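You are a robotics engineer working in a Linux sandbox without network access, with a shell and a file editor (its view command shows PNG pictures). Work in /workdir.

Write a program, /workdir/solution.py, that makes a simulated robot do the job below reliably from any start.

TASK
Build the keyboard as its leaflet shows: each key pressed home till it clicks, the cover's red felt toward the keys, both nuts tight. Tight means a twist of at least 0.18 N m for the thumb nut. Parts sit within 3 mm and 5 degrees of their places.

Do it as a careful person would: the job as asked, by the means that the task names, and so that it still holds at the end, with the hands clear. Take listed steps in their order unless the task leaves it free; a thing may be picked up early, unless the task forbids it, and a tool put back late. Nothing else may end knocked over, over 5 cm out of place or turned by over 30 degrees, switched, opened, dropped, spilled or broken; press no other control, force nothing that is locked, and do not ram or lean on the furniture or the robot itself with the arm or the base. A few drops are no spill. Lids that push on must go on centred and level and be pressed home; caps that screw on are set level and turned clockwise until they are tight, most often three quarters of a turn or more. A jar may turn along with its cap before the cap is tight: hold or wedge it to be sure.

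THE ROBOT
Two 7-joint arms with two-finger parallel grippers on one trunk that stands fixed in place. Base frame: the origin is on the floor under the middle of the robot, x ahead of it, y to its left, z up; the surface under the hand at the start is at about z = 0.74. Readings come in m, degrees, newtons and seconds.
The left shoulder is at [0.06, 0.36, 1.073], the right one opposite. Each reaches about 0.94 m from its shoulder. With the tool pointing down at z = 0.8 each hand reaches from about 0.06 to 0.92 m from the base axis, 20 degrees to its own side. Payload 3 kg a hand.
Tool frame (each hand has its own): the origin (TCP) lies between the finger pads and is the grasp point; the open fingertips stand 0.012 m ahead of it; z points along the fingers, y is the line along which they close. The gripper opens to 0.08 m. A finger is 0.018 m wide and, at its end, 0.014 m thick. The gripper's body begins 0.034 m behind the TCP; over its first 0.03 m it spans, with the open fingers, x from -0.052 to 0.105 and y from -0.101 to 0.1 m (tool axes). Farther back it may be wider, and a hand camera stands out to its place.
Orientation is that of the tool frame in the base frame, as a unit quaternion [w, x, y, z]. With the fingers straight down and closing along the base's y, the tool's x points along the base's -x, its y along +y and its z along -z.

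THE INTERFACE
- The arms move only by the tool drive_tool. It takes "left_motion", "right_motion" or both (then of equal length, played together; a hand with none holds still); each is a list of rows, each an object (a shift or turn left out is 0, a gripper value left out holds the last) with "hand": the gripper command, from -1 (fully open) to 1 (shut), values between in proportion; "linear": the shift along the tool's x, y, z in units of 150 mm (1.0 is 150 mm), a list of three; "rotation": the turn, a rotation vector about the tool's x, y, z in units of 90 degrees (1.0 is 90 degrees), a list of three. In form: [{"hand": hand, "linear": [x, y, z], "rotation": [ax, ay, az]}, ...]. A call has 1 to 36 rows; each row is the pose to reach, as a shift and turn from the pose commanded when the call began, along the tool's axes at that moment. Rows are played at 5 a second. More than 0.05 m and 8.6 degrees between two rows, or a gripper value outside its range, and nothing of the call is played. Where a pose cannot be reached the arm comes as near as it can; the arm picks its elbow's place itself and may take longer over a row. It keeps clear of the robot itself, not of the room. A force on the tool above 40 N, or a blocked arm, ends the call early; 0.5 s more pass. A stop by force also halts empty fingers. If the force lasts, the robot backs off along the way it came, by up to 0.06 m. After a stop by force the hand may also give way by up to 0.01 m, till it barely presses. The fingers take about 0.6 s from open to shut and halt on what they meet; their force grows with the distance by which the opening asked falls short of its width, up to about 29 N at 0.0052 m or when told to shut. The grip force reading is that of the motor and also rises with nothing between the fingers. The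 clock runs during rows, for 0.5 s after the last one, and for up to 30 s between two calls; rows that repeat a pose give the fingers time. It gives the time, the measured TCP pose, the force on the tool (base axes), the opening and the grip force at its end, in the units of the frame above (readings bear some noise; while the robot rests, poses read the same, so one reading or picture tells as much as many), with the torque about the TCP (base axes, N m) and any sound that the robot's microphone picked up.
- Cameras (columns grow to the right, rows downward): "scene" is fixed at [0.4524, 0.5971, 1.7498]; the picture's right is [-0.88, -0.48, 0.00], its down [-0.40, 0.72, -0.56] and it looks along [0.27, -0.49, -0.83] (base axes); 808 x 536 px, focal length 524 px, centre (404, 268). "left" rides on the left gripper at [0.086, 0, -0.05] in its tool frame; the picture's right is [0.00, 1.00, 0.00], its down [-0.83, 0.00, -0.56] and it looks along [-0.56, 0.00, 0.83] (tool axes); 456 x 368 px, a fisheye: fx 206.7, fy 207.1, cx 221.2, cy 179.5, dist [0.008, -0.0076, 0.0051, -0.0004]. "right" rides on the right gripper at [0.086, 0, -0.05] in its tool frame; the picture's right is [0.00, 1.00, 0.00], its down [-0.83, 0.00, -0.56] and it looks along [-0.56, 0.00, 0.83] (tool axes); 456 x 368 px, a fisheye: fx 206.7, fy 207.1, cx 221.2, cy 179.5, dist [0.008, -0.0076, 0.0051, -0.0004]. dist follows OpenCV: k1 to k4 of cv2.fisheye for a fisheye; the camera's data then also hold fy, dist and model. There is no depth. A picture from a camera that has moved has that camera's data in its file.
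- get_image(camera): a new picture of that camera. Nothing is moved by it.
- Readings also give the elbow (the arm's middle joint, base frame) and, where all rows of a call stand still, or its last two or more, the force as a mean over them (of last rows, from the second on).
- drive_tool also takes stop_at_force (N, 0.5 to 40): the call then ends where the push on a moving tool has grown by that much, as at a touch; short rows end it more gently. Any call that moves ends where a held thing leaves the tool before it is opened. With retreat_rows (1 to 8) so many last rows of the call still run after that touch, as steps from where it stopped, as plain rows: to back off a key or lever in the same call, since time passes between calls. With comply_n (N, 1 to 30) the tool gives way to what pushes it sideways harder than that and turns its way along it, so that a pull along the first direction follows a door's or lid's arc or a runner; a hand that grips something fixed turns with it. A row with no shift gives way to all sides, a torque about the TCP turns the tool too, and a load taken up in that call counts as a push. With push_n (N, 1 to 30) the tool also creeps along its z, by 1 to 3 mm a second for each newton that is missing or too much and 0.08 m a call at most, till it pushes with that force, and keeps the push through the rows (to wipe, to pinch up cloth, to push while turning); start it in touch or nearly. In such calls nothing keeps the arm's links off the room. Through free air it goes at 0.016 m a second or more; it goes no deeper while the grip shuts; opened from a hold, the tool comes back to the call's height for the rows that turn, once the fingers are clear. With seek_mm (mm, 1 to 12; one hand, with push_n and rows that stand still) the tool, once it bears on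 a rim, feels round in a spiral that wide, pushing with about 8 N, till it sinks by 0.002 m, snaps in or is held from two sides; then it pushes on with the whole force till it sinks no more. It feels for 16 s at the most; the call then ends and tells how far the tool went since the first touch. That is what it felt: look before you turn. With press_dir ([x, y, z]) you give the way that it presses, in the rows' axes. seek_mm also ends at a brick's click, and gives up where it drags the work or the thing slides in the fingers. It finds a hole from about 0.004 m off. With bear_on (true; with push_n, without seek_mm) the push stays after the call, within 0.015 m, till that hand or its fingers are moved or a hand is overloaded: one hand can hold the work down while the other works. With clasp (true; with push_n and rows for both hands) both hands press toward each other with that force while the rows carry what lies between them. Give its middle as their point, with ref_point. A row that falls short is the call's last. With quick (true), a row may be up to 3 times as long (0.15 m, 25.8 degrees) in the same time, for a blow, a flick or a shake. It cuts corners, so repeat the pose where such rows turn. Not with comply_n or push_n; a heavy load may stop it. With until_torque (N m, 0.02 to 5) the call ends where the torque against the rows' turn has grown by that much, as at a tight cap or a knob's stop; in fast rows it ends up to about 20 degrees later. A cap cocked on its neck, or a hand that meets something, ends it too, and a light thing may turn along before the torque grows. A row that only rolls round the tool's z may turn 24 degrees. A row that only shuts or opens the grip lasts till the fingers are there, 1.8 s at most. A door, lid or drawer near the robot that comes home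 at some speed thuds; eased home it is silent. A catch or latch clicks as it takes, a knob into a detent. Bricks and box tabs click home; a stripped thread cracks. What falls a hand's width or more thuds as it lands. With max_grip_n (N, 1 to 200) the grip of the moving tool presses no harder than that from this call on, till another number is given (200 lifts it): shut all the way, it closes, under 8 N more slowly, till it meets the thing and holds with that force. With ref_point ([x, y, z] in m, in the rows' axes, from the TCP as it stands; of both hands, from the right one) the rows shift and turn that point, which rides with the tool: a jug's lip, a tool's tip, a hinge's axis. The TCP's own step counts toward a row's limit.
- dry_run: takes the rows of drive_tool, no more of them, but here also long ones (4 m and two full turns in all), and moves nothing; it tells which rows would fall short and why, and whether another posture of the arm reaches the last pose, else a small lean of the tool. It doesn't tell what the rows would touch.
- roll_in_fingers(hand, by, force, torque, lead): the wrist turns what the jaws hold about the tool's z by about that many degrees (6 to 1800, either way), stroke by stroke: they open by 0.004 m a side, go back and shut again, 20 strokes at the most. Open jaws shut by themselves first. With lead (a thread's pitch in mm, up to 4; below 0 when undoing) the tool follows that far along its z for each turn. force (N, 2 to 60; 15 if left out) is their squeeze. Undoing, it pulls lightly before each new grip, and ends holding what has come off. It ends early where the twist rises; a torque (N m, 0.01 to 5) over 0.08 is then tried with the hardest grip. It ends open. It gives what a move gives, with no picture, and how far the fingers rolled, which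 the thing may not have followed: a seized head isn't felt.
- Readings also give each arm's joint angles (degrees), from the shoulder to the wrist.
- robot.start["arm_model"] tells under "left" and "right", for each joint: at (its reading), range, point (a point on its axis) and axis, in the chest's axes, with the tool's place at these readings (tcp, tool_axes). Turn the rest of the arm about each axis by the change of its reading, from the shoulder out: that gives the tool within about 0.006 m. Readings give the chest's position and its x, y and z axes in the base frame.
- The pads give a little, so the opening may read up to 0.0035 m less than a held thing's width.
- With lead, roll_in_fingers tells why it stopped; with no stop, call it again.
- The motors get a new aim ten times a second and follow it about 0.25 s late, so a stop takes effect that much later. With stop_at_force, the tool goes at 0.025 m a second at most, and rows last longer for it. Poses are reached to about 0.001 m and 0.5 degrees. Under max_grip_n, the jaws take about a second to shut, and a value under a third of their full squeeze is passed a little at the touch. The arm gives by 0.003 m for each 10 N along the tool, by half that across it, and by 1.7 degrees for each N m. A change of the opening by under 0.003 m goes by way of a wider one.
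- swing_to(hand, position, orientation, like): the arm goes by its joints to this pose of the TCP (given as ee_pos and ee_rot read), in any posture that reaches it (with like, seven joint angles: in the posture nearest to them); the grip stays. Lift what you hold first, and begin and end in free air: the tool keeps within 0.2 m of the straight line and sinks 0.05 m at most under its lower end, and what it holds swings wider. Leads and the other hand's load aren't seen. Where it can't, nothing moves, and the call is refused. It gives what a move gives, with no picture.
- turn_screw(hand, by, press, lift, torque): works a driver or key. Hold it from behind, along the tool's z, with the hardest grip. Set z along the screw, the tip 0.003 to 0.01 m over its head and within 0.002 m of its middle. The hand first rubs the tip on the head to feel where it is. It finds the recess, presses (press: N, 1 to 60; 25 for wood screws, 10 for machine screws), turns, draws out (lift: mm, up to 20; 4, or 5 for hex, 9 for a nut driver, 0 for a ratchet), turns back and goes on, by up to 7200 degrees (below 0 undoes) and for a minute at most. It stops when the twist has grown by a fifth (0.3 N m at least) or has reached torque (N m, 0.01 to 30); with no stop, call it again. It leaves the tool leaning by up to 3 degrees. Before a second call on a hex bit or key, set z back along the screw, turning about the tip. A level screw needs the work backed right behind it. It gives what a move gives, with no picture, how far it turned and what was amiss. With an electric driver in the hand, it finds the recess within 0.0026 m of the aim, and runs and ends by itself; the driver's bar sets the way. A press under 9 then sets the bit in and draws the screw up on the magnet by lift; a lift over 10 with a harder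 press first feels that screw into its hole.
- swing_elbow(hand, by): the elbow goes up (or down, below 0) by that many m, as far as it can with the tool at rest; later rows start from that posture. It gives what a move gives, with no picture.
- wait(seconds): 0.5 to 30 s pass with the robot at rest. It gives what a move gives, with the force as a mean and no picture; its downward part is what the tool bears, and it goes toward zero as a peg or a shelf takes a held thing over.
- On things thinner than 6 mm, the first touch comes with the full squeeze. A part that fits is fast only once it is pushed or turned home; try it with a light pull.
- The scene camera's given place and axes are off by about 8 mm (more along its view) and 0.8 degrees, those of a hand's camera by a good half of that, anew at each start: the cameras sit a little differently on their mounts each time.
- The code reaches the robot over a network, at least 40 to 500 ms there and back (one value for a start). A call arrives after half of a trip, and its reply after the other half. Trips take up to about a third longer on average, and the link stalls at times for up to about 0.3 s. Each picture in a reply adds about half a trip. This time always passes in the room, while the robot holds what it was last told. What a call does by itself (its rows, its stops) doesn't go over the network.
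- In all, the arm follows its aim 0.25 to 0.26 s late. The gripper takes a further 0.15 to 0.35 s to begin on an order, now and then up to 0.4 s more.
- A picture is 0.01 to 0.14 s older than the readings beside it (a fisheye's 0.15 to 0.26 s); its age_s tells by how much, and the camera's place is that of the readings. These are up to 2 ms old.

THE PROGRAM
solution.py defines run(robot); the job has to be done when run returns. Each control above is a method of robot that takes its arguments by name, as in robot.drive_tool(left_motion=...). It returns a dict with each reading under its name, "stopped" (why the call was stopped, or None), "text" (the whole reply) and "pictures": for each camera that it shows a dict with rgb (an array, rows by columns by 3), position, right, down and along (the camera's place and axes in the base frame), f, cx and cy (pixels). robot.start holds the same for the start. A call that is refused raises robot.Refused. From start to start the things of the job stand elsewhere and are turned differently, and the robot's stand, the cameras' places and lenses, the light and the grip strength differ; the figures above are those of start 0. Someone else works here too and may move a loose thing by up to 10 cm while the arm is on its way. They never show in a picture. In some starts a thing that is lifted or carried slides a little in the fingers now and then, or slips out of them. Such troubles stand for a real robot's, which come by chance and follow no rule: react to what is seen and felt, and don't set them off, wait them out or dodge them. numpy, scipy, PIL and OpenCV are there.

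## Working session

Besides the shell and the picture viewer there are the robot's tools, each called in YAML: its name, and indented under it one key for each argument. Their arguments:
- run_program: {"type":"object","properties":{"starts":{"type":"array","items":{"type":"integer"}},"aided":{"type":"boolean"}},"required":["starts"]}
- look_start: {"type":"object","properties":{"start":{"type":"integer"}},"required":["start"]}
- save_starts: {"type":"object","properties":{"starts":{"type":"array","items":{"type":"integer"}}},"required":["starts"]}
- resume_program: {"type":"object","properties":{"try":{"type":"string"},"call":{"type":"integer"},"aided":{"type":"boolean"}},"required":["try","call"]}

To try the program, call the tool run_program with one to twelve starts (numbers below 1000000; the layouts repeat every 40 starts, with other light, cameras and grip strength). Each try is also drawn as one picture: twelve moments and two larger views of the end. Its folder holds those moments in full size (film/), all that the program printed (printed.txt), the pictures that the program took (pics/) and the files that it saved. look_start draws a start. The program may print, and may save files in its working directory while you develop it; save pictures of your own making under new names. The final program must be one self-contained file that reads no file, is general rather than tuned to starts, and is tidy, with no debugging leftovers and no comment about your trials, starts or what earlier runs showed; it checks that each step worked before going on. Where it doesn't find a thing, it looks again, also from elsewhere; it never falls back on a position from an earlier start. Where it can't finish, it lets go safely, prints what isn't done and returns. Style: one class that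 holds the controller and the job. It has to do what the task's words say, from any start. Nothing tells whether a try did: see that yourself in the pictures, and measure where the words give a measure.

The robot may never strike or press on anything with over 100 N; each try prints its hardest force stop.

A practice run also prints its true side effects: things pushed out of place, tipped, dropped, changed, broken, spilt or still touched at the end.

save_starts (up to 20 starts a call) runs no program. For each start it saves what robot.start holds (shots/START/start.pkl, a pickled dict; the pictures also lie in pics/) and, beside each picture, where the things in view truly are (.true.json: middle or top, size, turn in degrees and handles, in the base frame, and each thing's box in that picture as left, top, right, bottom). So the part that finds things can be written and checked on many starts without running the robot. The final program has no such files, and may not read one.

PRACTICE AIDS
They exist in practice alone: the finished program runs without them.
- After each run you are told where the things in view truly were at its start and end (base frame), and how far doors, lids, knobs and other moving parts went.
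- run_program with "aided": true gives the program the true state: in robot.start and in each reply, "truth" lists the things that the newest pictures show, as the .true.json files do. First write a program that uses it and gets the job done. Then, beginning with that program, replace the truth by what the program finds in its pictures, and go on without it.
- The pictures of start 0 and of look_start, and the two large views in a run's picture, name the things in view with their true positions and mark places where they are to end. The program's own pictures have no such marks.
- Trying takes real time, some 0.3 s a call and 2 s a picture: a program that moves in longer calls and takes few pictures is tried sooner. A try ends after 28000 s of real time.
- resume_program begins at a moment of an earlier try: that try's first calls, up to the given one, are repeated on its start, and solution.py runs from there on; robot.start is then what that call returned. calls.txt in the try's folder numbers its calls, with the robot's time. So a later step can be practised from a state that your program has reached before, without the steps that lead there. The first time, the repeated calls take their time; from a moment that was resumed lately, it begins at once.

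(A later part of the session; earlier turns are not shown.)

```bash
cd /workdir; sed -n 290,565p src/i_job.py
```

```text
            self.search_case()
        for _ in range(rounds):
            if any(self.missing().values()):
                self.survey()

    def take_in(self, parts):
        """Adds parts to the known ones; those that the pictures hardly bear out get a closer look at once."""
        self.loose += parts
        for part in parts:
            if part.borne < 0.8 * SURE[KINDS[part.name].family] or part.inside < 0.5:
                with contextlib.suppress(Setback):
                    self.inspect(part)

    def forget(self, part):
        self.loose = [other for other in self.loose if other is not part]

    def lose(self, part):
        """Gives up a part's place as wrong; it is to be looked for again."""
        self.forget(part)
        self.doubted.append(part.pose)
        self.lost_at.append(part.pose[:3, 3])

    def check_neighbours(self, views, part):
        """Makes sure that the other parts in view are still where they were."""
        gone = [other for other in self.loose if other is not part and has_gone(views, other)
                and all(gap(other.pose, pose)[0] > 4 * MM for pose in self.doubted)]
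        for other in gone:
            self.lose(other)
        if gone:
            raise Surprise(f"a {gone[0].name} has been moved")

    def inspect(self, part):
        """Looks at a part closely from two sides, or from four if in doubt, to be sure what it is and how it lies."""
        kind, point, views, found = KINDS[part.name], part.pose[:3, 3], [], []
        long = unit(part.pose[:3, np.argmax(kind.size * (1 - abs(part.pose[2, :3])))] * [1, 1, 0])
        across, sure = np.cross(long, Z), SURE[kind.family]
        pairs = [(across, -across), (long, -long)] if kind.family != "nut" else [(1.1 * Y - 0.6 * X, -1.1 * Y - 0.6 * X), (-2 * X, X)]
        by_case, *by_others = (distance_to(shape, carry(inverse(pose) @ part.pose, kind.shape.points)).min() < margin * MM
                               for shape, pose, margin in [(CASE_BULK, self.case, 8), *[(*each, 3) for each in self.others(part)]])
        perched = part.perched or (by_case and self.dropped in NAMES[kind.family])
        grounds = [self.ground, draw_heights(self.solids(part))] if by_case or any(by_others) else [self.ground]
        for sides in pairs:
            views += self.weighed([self.look(SIDE, point, Z + 0.55 * side, 0.11 + 0.45 * kind.size.max()) for side in sides])
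            if not views:
                continue
            found = [identify(views, kind.family, point, heading(long), ground, self.blockers(point, part), part)
                     for ground in grounds]
            if max(each.borne for each in found) < 0.55 and not part.perched:
                found += self.finds(views, plan_grid(point, 0.11, 0.11, 2 * MM), {kind.family: 1}, part)
            found = sorted([each for each in found if credible(each) and each.borne > 0.6 * sure], key=lambda each: -each.score)
            if not perched and (not found or (found[0].borne > sure and found[0].lead > 0.03)):
                break
        if perched and views:
            name = self.dropped if self.dropped in NAMES[kind.family] else part.name
            found += filter(None, [find_perched(views, name, point, 0.09, 0.09, self.solids(part), [part.pose])])
        found = [each for each in found if all(gap(each.pose, pose)[0] > 9 * MM for _, pose in self.others(part))]
        if not found:
            self.lose(part)
            raise Surprise(f"the {part.name} is no longer where it was")
        best = max(found, key=lambda each: each.score - 0.08 * each.perched)
        if best.name == "no-notch key" and best.pose[:3, 0] @ part.pose[:3, 0] < 0:
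            best.pose = best.pose @ turn(Z, 180)
        vars(part).update(vars(best), inspected=True, views=views)
        self.check_neighbours(views, part)

    def confirm(self, hand, part):
        """Checks from above a part that it still lies as it did; gives the small change of its pose."""
        view, = self.weighed([self.photograph(hand)])
        blockers = self.blockers(part.pose[:3, 3], part)
        alone = fit_resting([view], part.name, part.pose, self.ground, blockers)
        if has_gone([view], part) or np.greater(gap(alone, part.pose), (3 * MM, 6 if part.name != "nut" else 180)).any():
            part.inspected = False
            raise Surprise(f"the {part.name} has been moved")
        self.check_neighbours([view], part)
        before, part.pose = part.pose, fit_resting(part.views + [view], part.name, part.pose, self.ground, blockers)
        return shift(part.pose[:3, 3] - before[:3, 3]) if part.name == "nut" else part.pose @ inverse(before)

    def sight_load(self):
        """Measures how the held part sits in the fingers; gives the picture."""
        held = self.held
        view = self.photograph(held.hand)
        held.pose, slid = fit_held(view, held.name, held.gripped)
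        if slid:
            held.gripped = held.pose
        return view

    def sight_seat(self, view):
        """Measures the case again, in the same picture as the part over it."""
        shape, blockers = self.assembly(), [(KINDS[self.held.name].shape, view.tool @ self.held.pose)]
        pose = fit([view], shape, self.case, (3, 3, 0.25, 0.2, 0.2, 1), (6, 4, 3, 2, 1.5), blockers, prior=self.anchor)
        if support([view], shape, pose, blockers)[0] < 0.38:
            raise Setback("the case is not where it was")
        self.case = pose

    # ------------------------------------------------------------ handling a part

    def choose_move(self, part, seat, direct=True):
        """The best move for a part that the arm can really make, or None."""
        scene, chart = Record(chart=self.chart(part), thorough=True), self.chart()
        moves = (move for move in good_moves(scene, part.name, part.pose, seat, direct)
                 if all(np.greater(gap(move.tool, miss), (6 * MM, 12)).any() for miss in self.misses[-4:]))
        for move in itertools.islice(moves, 14):
            hand, hover, above = move.hand, shift(move.lift) @ move.tool, shift(40 * MM * Z) @ move.release
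            corners = find_route(chart, hand, self.tool(hand), hover, move.opening)
            self.clear_other(hand)
            if corners and self.can_follow(hand, corners + [move.tool, hover, above, move.release]):
                return move
        return None

    def grip(self, part, move):
        """Comes down on a part and shuts the fingers on it."""
        hand, grips = move.hand, grips_of(part.name)
        self.travel(hand, shift(move.lift) @ move.tool)
        tool = self.confirm(hand, part) @ move.tool
        self.open_to(hand, move.opening)
        self.align(hand, shift(move.lift) @ tool, 1.2 * MM)
        touched = self.feel(hand, -move.lift, 4)
        part.inspected = False
        if touched and gap(self.tool(hand), tool)[0] > 2 * MM:
            self.misses.append(tool)
            self.glide(hand, shift(move.lift) @ tool)
            raise Setback(f"the hand touched something on its way to the {part.name}")
        if not touched:
            self.align(hand, tool, 0.8 * MM)
        self.open_to(hand, 0, max_grip_n=200)
        if not -3 * MM < self.width(hand) - grips.width[move.index] < 1.5 * MM:
            self.misses.append(tool)
            self.open_to(hand, move.opening)
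            self.rise(hand, move.lift)
            raise Setback(f"the fingers did not get the {part.name} squarely")
        self.forget(part)
        miss = inverse(tool) @ self.tool(hand)
        pose = inverse(grips.pose[move.index] @ shift(miss[:3, 3] * [1, 0, 1]) @ turn(Y, turn_of(miss)[1]))
        self.held = Record(hand=hand, name=part.name, width=self.width(hand), pose=pose, gripped=pose)

    def pick(self, part, move):
        self.grip(part, move)
        hand, clear = move.hand, shift(move.lift) @ self.tool(move.hand)
        if part.perched and self.feel(hand, 14 * MM * Z, 8, pace=2 * MM):
            self.let_go(RELEASE, part.pose, perched=True)
            self.glide(hand, clear)
            raise Setback(f"the {part.name} is stuck")
        self.glide(hand, clear)
        self.sight_load()

    def let_go(self, spare, pose, perched=False):
        """Opens the fingers on the held part, which from then on counts as lying at a pose."""
        held, self.held = self.held, None
        part = Record(name=held.name, pose=pose, inside=0.8, inspected=False, perched=perched, rivals={}, views=[])
        self.loose.append(part)
        if perched:
            self.dropped = held.name
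        self.open_to(held.hand, held.width + spare)
        return part

    def set_down(self, goal, posed):
        """Lets the held part down till it stands as posed, from where it is to come to rest at goal."""
        held = self.held
        self.travel(held.hand, shift(30 * MM * Z) @ posed @ inverse(held.pose))
        self.sight_load()
        self.glide(held.hand, shift(12 * MM * Z) @ posed @ inverse(held.pose))
        self.feel(held.hand, -16 * MM * Z, 2, pace=1.2 * MM, slow_for=10 * MM)
        part = self.let_go(10 * MM, goal)
        lift = way_out(self.chart(part), held.hand, self.tool(held.hand), self.width(held.hand), KINDS[part.name].shape, goal)
        self.rise(held.hand, 55 * MM * Z if lift is None else lift)

    def put_aside(self):
        """Sets the held part down on the nearest free spot, whichever way it can."""
        held, scene = self.held, Record(chart=self.chart())
        grip, near = inverse(held.pose), self.tool(held.hand)[:3, 3]
        as_held = spun(np.eye(4), self.tool(held.hand) @ held.pose)
        rests = RESTS[KINDS[held.name].family] + [(rest, 0) for rest in (turn(X, 90), turn(X, -90), turn(X, 180), as_held)]
        for rest, slack in rests:
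            goals, tools, costs = set_down_options(scene, held.name, held.hand, rest, slack, [grip], held.width, near)
            if (rest @ grip)[2, 2] < -0.45 and costs.min(initial=np.inf) < np.inf:
                return self.set_down(goals[costs.argmin()], tools[costs.argmin(), 0] @ held.pose)
        raise Setback(f"no place to set the {held.name} down")

    def nudge(self, part):
        """Pushes a part a little way toward where it can be gripped."""
        push = best_push(Record(chart=self.chart(part)), part.name, part.pose)
        if push is None:
            if part.borne < 0.8 * SURE[KINDS[part.name].family] or part.perched:
                self.lose(part)
            part.inspected = False
            raise Surprise(f"no way to get at the {part.name}")
        hand = push.hand
        self.travel(hand, shift(push.lift) @ push.tool)
        tool = self.confirm(hand, part) @ push.tool
        self.open_to(hand, push.opening)
        self.align(hand, shift(push.lift) @ tool, 1.2 * MM)
        part.inspected = False
        if not self.feel(hand, -push.lift, 4) or push.manner == "drag":
            if push.manner != "drag":
                self.align(hand, tool, 0.8 * MM)
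                self.feel(hand, push.stroke, 6, pace=4 * MM)
                self.feel(hand, -3 * MM * push.way, 6)
            elif self.feel(hand, -5 * MM * Z, 3, pace=MM):
                poses = [shift(share * push.stroke) @ self.tool(hand) for share in np.linspace(-0.1, 1, 23).clip(0)]
                self.drive(hand, self.rows(hand, poses), push_n=4, press_dir=(-self.tool(hand)[2, :3]).tolist())
            part.pose = push.outcome if push.length <= LONGEST_PUSH else shift(LONGEST_PUSH * push.way) @ part.pose
        self.rise(hand, push.lift)

    def carry_on(self, part, seat, direct=True):
        """Makes one move with a part; says whether it is now held ready for its seat."""
        move = self.choose_move(part, seat, direct)
        if move is None:
            self.nudge(part)
            return False
        self.pick(part, move)
        if move.goal is not None:
            self.set_down(move.goal, move.release @ inverse(grips_of(part.name).pose[move.index]))
        return move.goal is None

    # ------------------------------------------------------------ putting a part in its place

    def seat_pose(self, seat):
        """The tool's pose with the held part in its seat."""
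        held, grip = self.held, inverse(self.held.pose)
        if held.name == "nut":
            spin = seat_options(Record(chart=self.chart()), "nut", self.case @ seat, grip[None], np.array([held.width]))[held.hand][1][0]
            seat = seat @ turn(Z, spin)
        return self.case @ seat @ grip

    def sink(self, hand, target):
        """Lets the tool down gently to a pose, yielding to what guides it; says whether it got there."""
        for _ in range(5):
            before = self.tool(hand)[:3, 3]
            stopped, way = self.ease(hand, target, 0.7 * MM), target[:3, 3] - before
            done = self.tool(hand)[:3, 3] - before
            if not stopped or done[2] - way[2] < 0.5 * MM:
                return True
            if done[2] > -0.4 * MM:
                break
            force = np.array(self.state[f"{hand}_wrist_force"]) * [1, 1, 0]
            aside = 0.7 * MM * unit(force) * (np.linalg.norm(force) > 1.5)
            target = shift(done - way * done[2] / way[2] + aside) @ target
            if aside.any():
                self.drive(hand, self.rows(hand, [shift(aside) @ self.tool(hand)]))
        return False

    def drop_in(self, hand, target, lift):
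        """Lets the held part straight down over its pins or studs."""
        over = shift((ENTRY[KINDS[self.held.name].family][0] + 3 * MM) * Z) @ target
        if not self.feel(hand, over[:3, 3] - self.tool(hand)[:3, 3], 3, pace=1.5 * MM, slow_for=8 * MM):
            self.align(hand, over, 0.7 * MM)
            self.sink(hand, shift(lift * Z) @ target)

    def slot_in(self, hand, target, lift):
        """Dips a black key's nose into its slot, feels for the slot's front end, and lets the tail down from there."""
        rearward, nose = self.case[:3, 0], carry(target @ self.held.pose, BLACK_NOSE)
        tipped = shift(nose) @ turn(self.case[:3, 1], -7) @ shift(-nose) @ target
        over = shift(3 * MM * rearward + 21 * MM * Z) @ tipped
        if self.ease(hand, over, 1.5 * MM):
            return
        self.align(hand, over, 0.6 * MM)
        if self.ease(hand, shift(-7 * MM * Z) @ over, 0.8 * MM):
            return
        if self.ease(hand, shift(-7 * MM * (Z + rearward)) @ shift(-3 * MM * rearward) @ over, 0.4 * MM):
            target = shift(((self.tool(hand) - tipped)[:3, 3] @ rearward + 1.5 * MM) * rearward) @ target
            if self.sink(hand, shift(max(lift, 14 * MM) * Z) @ target) and lift < 13 * MM:
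                self.sink(hand, shift(lift * Z) @ target)

    def aim(self, seat, hover):
        """Looks at the held part over its seat; gives the tool's pose that would put it there."""
        held, hand = self.held, self.held.hand
        for _ in range(2):
            self.sight_seat(self.sight_load())
            part = inverse(self.case) @ self.tool(hand) @ held.pose
            target = self.case @ seat @ turn(Z, heading(part[:3, 0]) if held.name == "nut" else 0) @ inverse(held.pose)
            if np.less(gap(self.tool(hand), hover @ target), (5 * MM, 3)).all():
                break
            self.glide(hand, hover @ target)
        return target

    def lower_in(self, seat):
```

```bash
cd /workdir; cat src/d_view.py src/f_find.py
```

```text
# ---------------------------------------------------------------- pictures and model fitting

def camera_pose(picture):
    """A camera's pose as the robot gives it."""
    left, _, right = np.linalg.svd(np.array([picture[k] for k in ("right", "down", "along")]).T)
    pose = shift(picture["position"])
    pose[:3, :3] = left @ right
    return pose


def make_view(picture, mount, tool, opening):
    """A hand camera's picture, with the mask of the pixels that the hand itself leaves free."""
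    view = Record(rgb=cv2.GaussianBlur(picture["rgb"].astype(np.float32), (0, 0), 0.6),
                  focal=np.array([picture["f"], picture["fy"]]), dist=np.array(picture["dist"]),
                  centre=np.array([picture["cx"], picture["cy"]]), tool=tool,
                  given=camera_pose(picture), pose=camera_pose(picture) @ mount)
    rows, columns = view.rgb.shape[:2]
    pixels = np.dstack(np.meshgrid(np.arange(0, columns, 2), np.arange(0, rows, 2)))
    view.rays = rays(view, pixels).astype(np.float32)
    free = ~silhouette(view, hand_in_view(round(opening / MM)), tool, 1.5 * MM)
    free &= np.linalg.norm(pixels - view.centre, axis=2) < 0.48 * columns
    view.free = ndimage.binary_erosion(free).astype(np.float32)
    return view


def stretch(view, theta):
    return 1 + sum(k * theta ** (2 * i + 2) for i, k in enumerate(view.dist))


def project(view, points):
    local = (points - view.pose[:3, 3]) @ view.pose[:3, :3]
    radius = np.hypot(local[..., 0], local[..., 1]) + 1e-12
    theta = np.minimum(np.arctan2(radius, local[..., 2]), 1.6)
    return local[..., :2] * (theta * stretch(view, theta) / radius)[..., None] * view.focal + view.centre


def rays(view, pixels):
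    flat = (pixels - view.centre) / view.focal
    radius = np.linalg.norm(flat, axis=-1, keepdims=True) + 1e-12
    theta = radius / stretch(view, radius / stretch(view, radius))
    return np.concatenate([flat * np.sin(theta) / radius, np.cos(theta)], -1) @ view.pose[:3, :3].T


def silhouette(view, shape, pose, margin=0.0):
    """The pixels (on a map of half the picture's size) that a solid, grown by margin, covers."""
    mask = np.zeros(view.rays.shape[:2], bool)
    outline = project(view, carry(pose, np.vstack([shape.points, shape.corners])))[:, ::-1] / 2
    more = 3 + max(margin, 0) / MM
    (top, left), (bottom, right) = (np.maximum(end, 0).astype(int) for end in (outline.min(axis=0) - more, outline.max(axis=0) + more))
    directions = view.rays[top:bottom, left:right] @ pose[:3, :3]
    eye = carry(inverse(pose), view.pose[:3, 3])
    mask[top:bottom, left:right] = hides(shape, eye, eye + directions.reshape(-1, 3), margin).reshape(directions.shape[:2])
    return mask


def sample(image, pixels):
    """An image's values at pixels given as rows x columns x 2; zero outside it."""
    return cv2.remap(image, pixels.astype(np.float32), None, cv2.INTER_LINEAR)


def sample_half(image, pixels):
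    """The same for a map of half the picture's size, at pixels in an array of any shape."""
    flat = pixels.reshape(len(pixels), -1, 2) / 2
    return sample(image, flat).reshape(pixels.shape[:-1]) if pixels.size else np.zeros(0)


def visible_edges(view, shape, pose, blockers=(), rim_only=False):
    """The points on a solid's edges that a view shows, with their ways across the edge."""
    eye = carry(inverse(pose), view.pose[:3, 3])
    facing = np.einsum("nfi,ni->nf", shape.faces, shape.points - eye) < 0
    rim = facing[:, 0] != facing[:, 1]
    chosen = np.flatnonzero(rim if rim_only else rim | (facing[:, 0] & shape.sharp))
    chosen = chosen[sample_half(view.free, project(view, carry(pose, shape.points[chosen]))) > 0.9]
    local = shape.points[chosen]
    across = np.cross(unit(local - eye), shape.along[chosen])
    seen_length = shape.length[chosen] * np.linalg.norm(across, axis=1)
    outward = np.sum(across * shape.faces[chosen].sum(axis=1), axis=1) >= 0
    across = unit(across) * np.where(outward, 1, -1)[:, None]
    keep = ~hides(shape, eye, local)
    if rim_only:
        keep &= ~hides(shape, eye, eye + 2 * (local + 0.5 * MM * across - eye))
    points = carry(pose, local)
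    for other, where in blockers:
        back = inverse(where)
        keep &= ~hides(other, carry(back, view.pose[:3, 3]), carry(back, points), 0.8 * MM)
    if hasattr(shape, "mirrors"):
        # A polished face that mirrors the ground cannot be told from it.
        sight, faces = unit(local - eye)[:, None], shape.faces[chosen]
        mirrored = sight - 2 * np.sum(sight * faces, axis=2, keepdims=True) * faces
        seen_length *= np.where((facing[chosen] & (mirrored @ pose[2, :3] > 0)).any(axis=1), 1, 0.1)
    pixel = np.linalg.norm(local - eye, axis=1) / view.focal[0]
    return Record(points=points[keep], across=across[keep] @ pose[:3, :3].T, pixel=pixel[keep],
                  along=shape.along[chosen][keep] @ pose[:3, :3].T,
                  weight=np.minimum(seen_length / pixel, 4)[keep])


def lines_across(view, edges, offsets, aside=0.0):
    """Pixels on short lines across the edges; offsets and aside are in pixels."""
    middle = edges.points + aside * edges.pixel[:, None] * edges.along
    start = project(view, middle)
    step = project(view, middle + edges.pixel[:, None] * edges.across) - start
    return start[:, None] + offsets[:, None] * step[:, None]


def contrast(view, edges, reach):
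    """How strong an edge (0 to 1) the picture has at offsets of up to reach pixels."""
    offsets = np.arange(-reach - 0.75, reach + 0.76, 0.25)
    colours = sum(sample(view.rgb, lines_across(view, edges, offsets, aside))
                  for aside in (-1.2, 0, 1.2)) / 3
    slope = np.linalg.norm(colours[:, 6:] - colours[:, :-6], axis=2)
    level = colours.mean(axis=(1, 2))[:, None]
    return offsets[3:-3], slope / (slope + 4 + 0.08 * level)


def boundary(shade):
    """A measure like contrast, for where the evidence of a part of this shade ends."""
    def measure(view, edges, reach):
        offsets = np.arange(-reach - 4, reach + 4.1)
        sums = np.cumsum(sample_half(view.evidence[shade], lines_across(view, edges, offsets)), axis=1)
        step = (2 * sums[:, 4:-4] - sums[:, :-8] - sums[:, 8:]) / 8
        return offsets[4:-4] + 0.5, np.maximum(step, 0)
    return measure


def moved(pose, step, axes):
    """The pose, shifted and turned about its origin by a step (m, degrees) in the given axes."""
    return shift(axes @ step[:3]) @ spun(pose, turn(axes @ step[3:]))


def fit(views, shape, pose, slack, reaches, blockers=(), measure=contrast, axes=np.eye(3), prior=None):
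    """Moves a solid till its edges lie on those in the pictures.

    slack is how far it may lie from the prior pose, along (mm) and about (degrees) the axes.
    reaches gives for each round how many pixels far an edge is looked for.
    """
    prior = pose if prior is None else prior
    stiffness = np.diag(1 / (np.array(slack) * [MM, MM, MM, 1, 1, 1]) ** 2)
    for reach in reaches:
        rows, misses, weights = [np.zeros((0, 6))], [[]], [[]]
        for view in views:
            edges = visible_edges(view, shape, pose, blockers, rim_only=measure is not contrast)
            if len(edges.points):
                offsets, strength = measure(view, edges, reach)
                peaks = strength * (strength == ndimage.maximum_filter1d(strength, 3))
                peaks[:, [0, -1]] = 0
                best = np.argmax(peaks * np.exp(-0.5 * (offsets / reach) ** 2), axis=1)
                lever = np.radians(np.cross(edges.points - pose[:3, 3], edges.across))
                rows.append(np.hstack([edges.across @ axes, lever @ axes]) / edges.pixel[:, None])
                misses.append(offsets[best])
                weights.append(edges.weight * peaks[np.arange(len(best)), best] ** 2)
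        rows, misses, weights = map(np.concatenate, (rows, misses, weights))
        pull = np.concatenate([(prior[:3, 3] - pose[:3, 3]) @ axes, turn_of(prior @ inverse(pose)) @ axes])
        step = np.zeros(6)
        for spread in reach * np.array([1, 0.5, 0.3, 0.3]):
            weighted = rows.T * (0.15 * weights / (1 + ((rows @ step - misses) / spread) ** 2) ** 2)
            step = np.linalg.solve(weighted @ rows + stiffness, weighted @ misses + stiffness @ pull)
        pose = moved(pose, step, axes)
    return pose


def support(views, shape, pose, blockers=(), unforeseen=False):
    """The share of a solid's visible edges that the pictures bear out, and their length in pixels.

    With unforeseen, edges that other things explain do not count.
    """
    borne, length = 0.0, 1e-6
    for view in views:
        edges = visible_edges(view, shape, pose, blockers)
        if len(edges.points):
            offsets, strength = contrast(view, edges, 2)
            near = strength[:, abs(offsets) <= 0.75].max(axis=1)
            counts = sample(view.unforeseen, project(view, edges.points)[None])[0] if unforeseen else 1
            borne += edges.weight @ (counts * near * (near >= 0.97 * strength.max(axis=1)))
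            length += edges.weight @ (0.4 + 0.6 * counts * np.ones(len(near)))
    return borne / length, length
# ---------------------------------------------------------------- finding the loose parts

# Seen from above: each family's length, least and greatest width (mm), and the ways it can lie.
FOOTPRINTS = {"cover": (186, 42, 58), "white": (116, 12, 30), "black": (72, 12, 38), "nut": (17, 14, 32)}
LYING = {"cover": [turn(Z, 90)],
         "white": [np.eye(4), turn(X, 90), turn(X, -90)],
         "black": [np.eye(4), turn(X, 90), turn(X, -90)],
         "nut": [np.eye(4), turn(X, 180), turn(Y, 90)]}
SURE = {"cover": 0.5, "white": 0.6, "black": 0.42, "nut": 0.7}    # share of the edges that a true fit bears out
NAMES = {family: [name for name, kind in KINDS.items() if kind.family == family] for family in FOOTPRINTS}


def ramp(values, low, high):
    return np.clip((values - low) / (high - low), 0, 1)


def plain_colour(colours, mask):
    """The colour that a plain surface has all over a picture, whatever lies on it."""
    size, colours, mask = mask.shape[::-1], colours[::2, ::2], mask[::2, ::2]
    u, v = np.mgrid[-1:1:mask.shape[0] * 1j, -1:1:mask.shape[1] * 1j]
    terms = np.dstack([1 + 0 * u, u, v, u * u, u * v, v * v])
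    plain = np.median(colours[mask], axis=0) + 0 * colours
    for tolerance in (0.4, 0.25, 0.15, 0.1):
        weighted = terms[mask].T * np.exp(-(abs(colours - plain)[mask].max(axis=1) / tolerance) ** 2)
        plain = plain + terms @ np.linalg.solve(weighted @ terms[mask] + 0.3 * np.eye(6), weighted @ (colours - plain)[mask])
    for blur, tolerance in ((10, 0.14), (6, 0.1), (4, 0.08)):
        weight = mask * np.exp(-(abs(colours - plain).max(axis=2) / tolerance) ** 4)
        total = cv2.GaussianBlur((colours - plain) * weight[..., None], (0, 0), blur)
        plain = plain + total / (cv2.GaussianBlur(weight, (0, 0), blur)[..., None] + 0.03)
    return cv2.resize(plain.astype(np.float32), size)


def weigh_evidence(view, case, built):
    """Adds to a view the maps of where it shows something light, dark or shiny on the board or the table."""
    colours = np.log(view.rgb[::2, ::2] + 6)
    eye, directions = carry(inverse(case), view.pose[:3, 3]), view.rays.reshape(-1, 3) @ case[:3, :3]
    top, foot = (eye + directions * (case[2, 3] - height + eye[2]) / np.maximum(-directions[:, 2:], 0.05)
                 for height in (BOARD_Z, TABLE_Z))
    usable = (directions[:, 2] < -0.25) & ~hides(STAND, eye, foot, 3 * MM)
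    for axis, (low, high) in enumerate(TABLE_TOP):
        usable &= (foot[:, axis] > low) & (foot[:, axis] < high)
    usable = usable.reshape(view.free.shape) & (view.free > 0.5)
    for shape, pose in built:
        usable &= ~silhouette(view, shape, pose, 2.5 * MM)
    board = usable & (distance_to(BOARD, top - 5 * MM * Z) < -1.5 * MM).reshape(usable.shape)
    table = usable & ~hides(BOARD, eye, foot, 2 * MM).reshape(usable.shape)
    light, dark, shiny, view.known = np.zeros((4, *usable.shape), np.float32)
    if board.sum() > 200:
        lighter = (colours - plain_colour(colours, board)).mean(axis=2)
        light += board * ramp(lighter, 0.06, 0.22)
        dark += board * ramp(lighter, -0.15, -0.75)
        detail = abs(lighter - cv2.GaussianBlur(lighter, (0, 0), 1))
        shiny += ndimage.binary_erosion(board, iterations=3) * ramp(detail, 0.025, 0.06)
        view.known += board
    if table.sum() > 200:
        change = colours - plain_colour(colours, table)
        paler, lighter = change @ np.array([0.5, -1, 0.5], np.float32), change.mean(axis=2)
        other = np.maximum(ramp(paler, 0.04, 0.11), ramp(abs(lighter + 0.1), 0.5, 0.7))
        light += table * other * ramp(lighter, 0.1, 0.35)
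        dark += table * other * ramp(lighter, 0.45, 0.25)
        shiny += table * other
        view.known += table
    shiny = cv2.morphologyEx(np.maximum(light, shiny), cv2.MORPH_CLOSE, cv2.getStructuringElement(cv2.MORPH_ELLIPSE, (5, 5))) * view.known
    view.evidence = {"light": light, "dark": dark, "shiny": shiny}


def settle(kind, pose, heights, spans=(0.25, 0.12, 0.03, 0.006), bias=np.zeros(3)):
    """The pose in which a part comes to rest when let down; bias shifts its centre of mass."""
    tilts = np.array(list(itertools.product(np.linspace(-1, 1, 13), repeat=2)))
    for span in spans:
        middle, points = carry(pose, kind.middle) + bias, carry(pose, kind.shape.points)
        lifts = (height_at(heights, points) - points[:, 2] - span * tilts @ (points - middle)[:, :2].T).max(axis=1)
        best = np.argmin(lifts + span * MM * np.linalg.norm(tilts, axis=1))
        tip = turn(np.degrees(span * np.cross([*tilts[best], 0], Z)))
        pose = shift(middle + lifts[best] * Z) @ tip @ shift(-middle) @ pose
    return pose


def resting_poses(kind, pose, heights):
    """How a part may rest at a place: near the board's edge it may lie level or tipped."""
    poses = [settle(kind, pose, heights)]
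    if np.ptp(height_at(heights, carry(pose, 1.2 * kind.shape.points))) > 2 * MM:
        for way in (X, -X, Y, -Y):
            other = settle(kind, pose, heights, bias=min(8 * MM, kind.size.max() / 8) * way)
            if all(gap(other, known)[1] > 3 for known in poses):
                poses.append(other)
    return poses


def nearest_views(views, point, count=3):
    """The views that show a point best."""
    def worth(view):
        offset = view.pose[:3, 3] - point
        around = point + drum(0, 0, 25, [0], sides=8)
        return sample_half(view.free, project(view, around)).mean() ** 2 * offset[2] / (offset @ offset)
    worths = np.array([worth(view) for view in views])
    return [views[i] for i in np.argsort(-worths)[:count] if worths[i] > 0.45 * worths.max()]


def filling(views, kind, pose):
    """How much of a part's outline the views show filled with its shade, and how much of its surroundings."""
    sums = np.full((2, 2), [0, 1e-6])
    for view in views:
        inside = silhouette(view, kind.shape, pose)
        around = ndimage.binary_dilation(inside, iterations=4) & ~ndimage.binary_dilation(inside)
        sums += [((view.evidence[kind.shade] * view.known)[mask].sum(), view.known[mask].sum()) for mask in (inside, around)]
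    return sums[:, 0] / sums[:, 1]


def hole_darkness(views, kind, pose):
    """How much darker than their surroundings the holes look that a part should show."""
    found = [0.0]
    for view, (place, normal) in itertools.product(views, kind.holes):
        eye = carry(inverse(pose), view.pose[:3, 3])
        if unit(eye - place) @ normal > 0.4:
            pixels = project(view, carry(pose, place + np.array([drum(0, 0, r, [0], sides=8) for r in (1, 4.2)])))
            if sample_half(view.free, pixels).min() > 0.9:
                middle, around = np.median(np.log(sample(view.rgb, pixels).mean(axis=2) + 6), axis=1)
                found.append(np.clip(around - middle, -0.1, 0.5))
    return sum(found) / max(len(found) - 1, 1)


def judged(views, name, pose, blockers):
    """A part as a guess, with a score for how well the views bear it out."""
    kind = KINDS[name]
    borne, length = support(views, kind.shape, pose, blockers)
    inside, around = filling(views, kind, pose)
    holes = hole_darkness(views, kind, pose)
    score = borne + 0.3 * (inside - around) + (0.4 * (holes - 0.12) if holes else 0)
    if name == "nut":
        # A nut's hub shows only faintly, so here each edge counts that is borne out at all.
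        outline = sum(0.1 * view.focal[0] / gap(view.pose, pose)[0] for view in views)
        score += (borne - 0.35) * (length / outline - 1)
    return Record(name=name, pose=pose, borne=borne, length=length, inside=inside, around=around, score=score)


def fit_resting(views, name, pose, heights, blockers, rough=False):
    """Fits a part that rests on the ground to the views."""
    kind = KINDS[name]
    if rough:
        pose = fit(views, kind.shape, pose, (15, 15, 0.3, 0.3, 0.3, 10), (9, 6, 4), blockers, boundary(kind.shade))
        pose = settle(kind, pose, heights, (0.05, 0.01))
    level = min(angle(Z, way * axis) for axis in pose[:3, :3].T for way in (1, -1)) < 1.5
    slack = (4, 4, 0.3, 0.3, 0.3, 4) if level else (4, 4, 1, 2, 2, 4)
    return fit(views, kind.shape, pose, slack, (4, 3, 2, 1.5), blockers)


def variants(name, pose):
    """The parts and poses that have much the same outline as the given one."""
    family = KINDS[name].family
    axes = {"white": [X], "black": [X, Y, Z], "cover": [Z]}.get(family, [])
    return [(other, pose @ turn(axis, 180)) for other in NAMES[family] for axis in [0 * X] + axes]


def unlike(guess, other):
    """Whether two guesses disagree on what a part is or on which way round it lies."""
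    axes = [2] if guess.name in ("nut", "no-notch key") else [0, 2]
    return guess.name != other.name or any(angle(guess.pose[:3, i], other.pose[:3, i]) > 45 for i in axes)


def leaning_nuts(views, place, heights, blockers):
    """Guesses for a nut that stands on its rim or leans on something."""
    shape, guesses = KINDS["nut"].shape, []
    for tilt, yaw in itertools.product((25, 55, 90, 125, 155), range(0, 360, 30)):
        pose = shift(place) @ turn(Z, yaw) @ turn(Y, tilt)
        pose[2, 3] += height_at(heights, place) - carry(pose, shape.corners)[:, 2].min()
        pose = fit(views, shape, pose, (6, 6, 3, 15, 15, 15), (8, 6, 4, 3, 2, 1.5))
        guesses.append(judged(views, "nut", pose, blockers))
        points = carry(pose, shape.points)
        ground = height_at(heights, pose[:3, 3] + 1.2 * (points - pose[:3, 3]))
        can_stand = np.ptp(ground) > 2 * MM or abs(pose[2, 2]) < 0.2
        guesses[-1].score -= (0.08 if can_stand else 0.3) + ramp(abs((points[:, 2] - height_at(heights, points)).min()), MM, 15 * MM)
    return guesses


def identify(views, family, place, yaw, heights, blockers, expected=None):
    """The part of a family that best explains what the views show at a place, with its rivals by name."""
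    guesses, name = [], NAMES[family][1 % len(NAMES[family])]
    if expected:
        guesses.append(judged(views, expected.name, fit_resting(views, expected.name, expected.pose, heights, blockers), blockers))
    for rest, flip in itertools.product(LYING[family], (0, 90, 180, 270) if family == "nut" else (0, 180)):
        if not flip or family in ("white", "black") or abs(rest[2, 2]) < 0.5:
            for pose in resting_poses(KINDS[name], shift(place) @ turn(Z, yaw + flip) @ rest, heights):
                guesses.append(judged(views, name, fit_resting(views, name, pose, heights, blockers, rough=True), blockers))
    if family == "nut" and expected:
        guesses += leaning_nuts(views, place, heights, blockers)
    leaders = []
    for guess in sorted(guesses, key=lambda guess: -guess.score):
        if len(leaders) < 3 and all(gap(guess.pose, other.pose)[1] > 4 for other in leaders):
            leaders.append(guess)
    for leader in leaders:
        for name, pose in variants(leader.name, leader.pose):
            if leader.score > leaders[0].score - 0.25 and family != "nut":
                pose = settle(KINDS[name], pose, heights, (0.03, 0.006))
                guesses.append(judged(views, name, fit_resting(views, name, pose, heights, blockers), blockers))
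    guesses.sort(key=lambda guess: guess.score)
    best = guesses[-1]
    lead = best.score - max([guess.score for guess in guesses if unlike(guess, best)], default=0)
    return Record(**vars(best), lead=lead, rivals={guess.name: guess for guess in guesses}, inspected=False, perched=False)


def credible(part):
    return part.borne > 0.3 and part.inside - part.around > 0.15 and part.length > 60


def has_gone(views, part):
    """Whether the views plainly show that a part is not where it was."""
    kind = KINDS[part.name]
    plain = [view for view in views if np.linalg.norm(view.pose[:3, 3] - part.pose[:3, 3]) < 0.28
             and sample_half(view.known, project(view, carry(part.pose, kind.shape.points))).mean() > 0.6]
    return (bool(plain) and filling(plain, kind, part.pose)[0] < 0.5 * part.inside
            and support(plain, kind.shape, part.pose)[0] < 0.25)


def fit_held(view, name, held):
    """Where a gripped part sits in the tool frame, and whether it slid or swung between the pads."""
    shape, axes, before = KINDS[name].shape, view.tool[:3, :3], view.tool @ held
    firm = fit([view], shape, before, (1.5, 0.5, 0.4, 0.5, 0.6, 0.3), (5, 4, 3, 2, 1.5), axes=axes)
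    found = [(support([view], shape, firm)[0] + (0.2 if name == "black key" else 0.07), firm)]
    slide = held[:3, 0] * [1, 0, 1] if abs(held[1, 0]) < 0.5 else X
    for distance, swing in itertools.product((0, 3, -3, 7, -7, 12, -12), (0, 6, -6)):
        start = view.tool @ shift(distance * MM * slide) @ turn(Y, swing) @ held
        pose = fit([view], shape, start, (3, 0.5, 2, 0.5, 3, 0.4), (5, 4, 3, 2, 1.5), axes=axes)
        distance, degrees = gap(pose, before)
        found.append((support([view], shape, pose)[0] - distance / 0.4 - degrees / 400, pose))
    pose = max(found, key=lambda each: each[0])[1]
    return inverse(view.tool) @ pose, bool(np.greater(gap(pose, before), (2 * MM, 2)).any())


def evidence_from_above(views, shade, points):
    """What the views together say about points just over the ground; near views count most."""
    total, weights = 0, 1
    for view in views:
        pixels = project(view, points) / 2
        offsets = view.pose[:3, 3] - points
        weight = (offsets[..., 2] / np.sum(offsets ** 2, axis=-1)) ** 4
        weights = weights + weight * sample(view.known, pixels)
        total = total + weight * sample(view.unexplained[shade], pixels)
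    return (total / weights).astype(np.float32)


def likely_places(seen, family):
    """Yields the cells (2 mm) of a plan that look like a part's middle, with its heading and likeness."""
    length, inner, outer = FOOTPRINTS[family]
    x, y, _ = (plan_grid(np.zeros(3), *[(length / 2 + 16) * MM] * 2, 2 * MM) / MM).transpose(2, 0, 1)
    yaws, scores = np.arange(0, 180, 180 if family == "nut" else 6), []
    for yaw in np.radians(yaws):
        along, across = abs(x * np.cos(yaw) + y * np.sin(yaw)), abs(y * np.cos(yaw) - x * np.sin(yaw))
        inside = (along < length / 2) & (across < inner / 2)
        around = (along < length / 2 + 14) & (across < outer / 2 + 8) & ((along > length / 2 + 6) | (across > outer / 2))
        scores.append(cv2.filter2D(seen, -1, (inside / inside.sum() - 0.7 * around / around.sum()).astype(np.float32)))
    best = np.max(scores, axis=0)
    rows, columns = np.nonzero((best == ndimage.maximum_filter(best, 9)) & (best > 0.18))
    for row, column in sorted(zip(rows, columns), key=lambda cell: -best[cell]):
        yield row, column, yaws[np.argmax([score[row, column] for score in scores])], best[row, column]


def explain(views, part):
    """Takes a known part out of what the views leave unexplained."""
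    for view in views:
        covered = silhouette(view, KINDS[part.name].shape, part.pose, 4 * MM)
        for evidence in view.unexplained.values():
            evidence[covered] = 0


def search(views, grid, heights, built, known, wanted):
    """Looks over a plan grid for parts besides the known ones; wanted gives how many of each family."""
    found = []
    grid[..., 2] = height_at(heights, grid) + 8 * MM
    for view in views:
        view.unexplained = {shade: evidence.copy() for shade, evidence in view.evidence.items()}
    for part in known:
        explain(views, part)
    for family, count in wanted.items():
        earlier = len(found)
        shade, (length, _, _), tries = KINDS[NAMES[family][0]].shade, FOOTPRINTS[family], count + 3
        places = likely_places(evidence_from_above(views, shade, grid), family) if count > 0 else ()
        for row, column, yaw, likeness in places:
            near = nearest_views(views, grid[row, column])
            line = grid[row, column] + np.outer(np.linspace(-0.45, 0.45, 15) * length * MM, turn(Z, yaw)[:3, 0])
            if not count or not tries or evidence_from_above(near, shade, line[None]).mean() < 0.7 * likeness:
                continue
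            blockers = built + [(KINDS[part.name].shape, part.pose) for part in known + found
                                if gap(part.pose, shift(grid[row, column]))[0] < 0.15]
            part, tries = identify(near, family, grid[row, column], yaw, heights, blockers), tries - 1
            if credible(part):
                found.append(part)
                explain(views, part)
                count -= part.borne > 0.5
        found[earlier:] = sorted(found[earlier:], key=lambda part: -part.score)[:wanted[family]]
    return found
```

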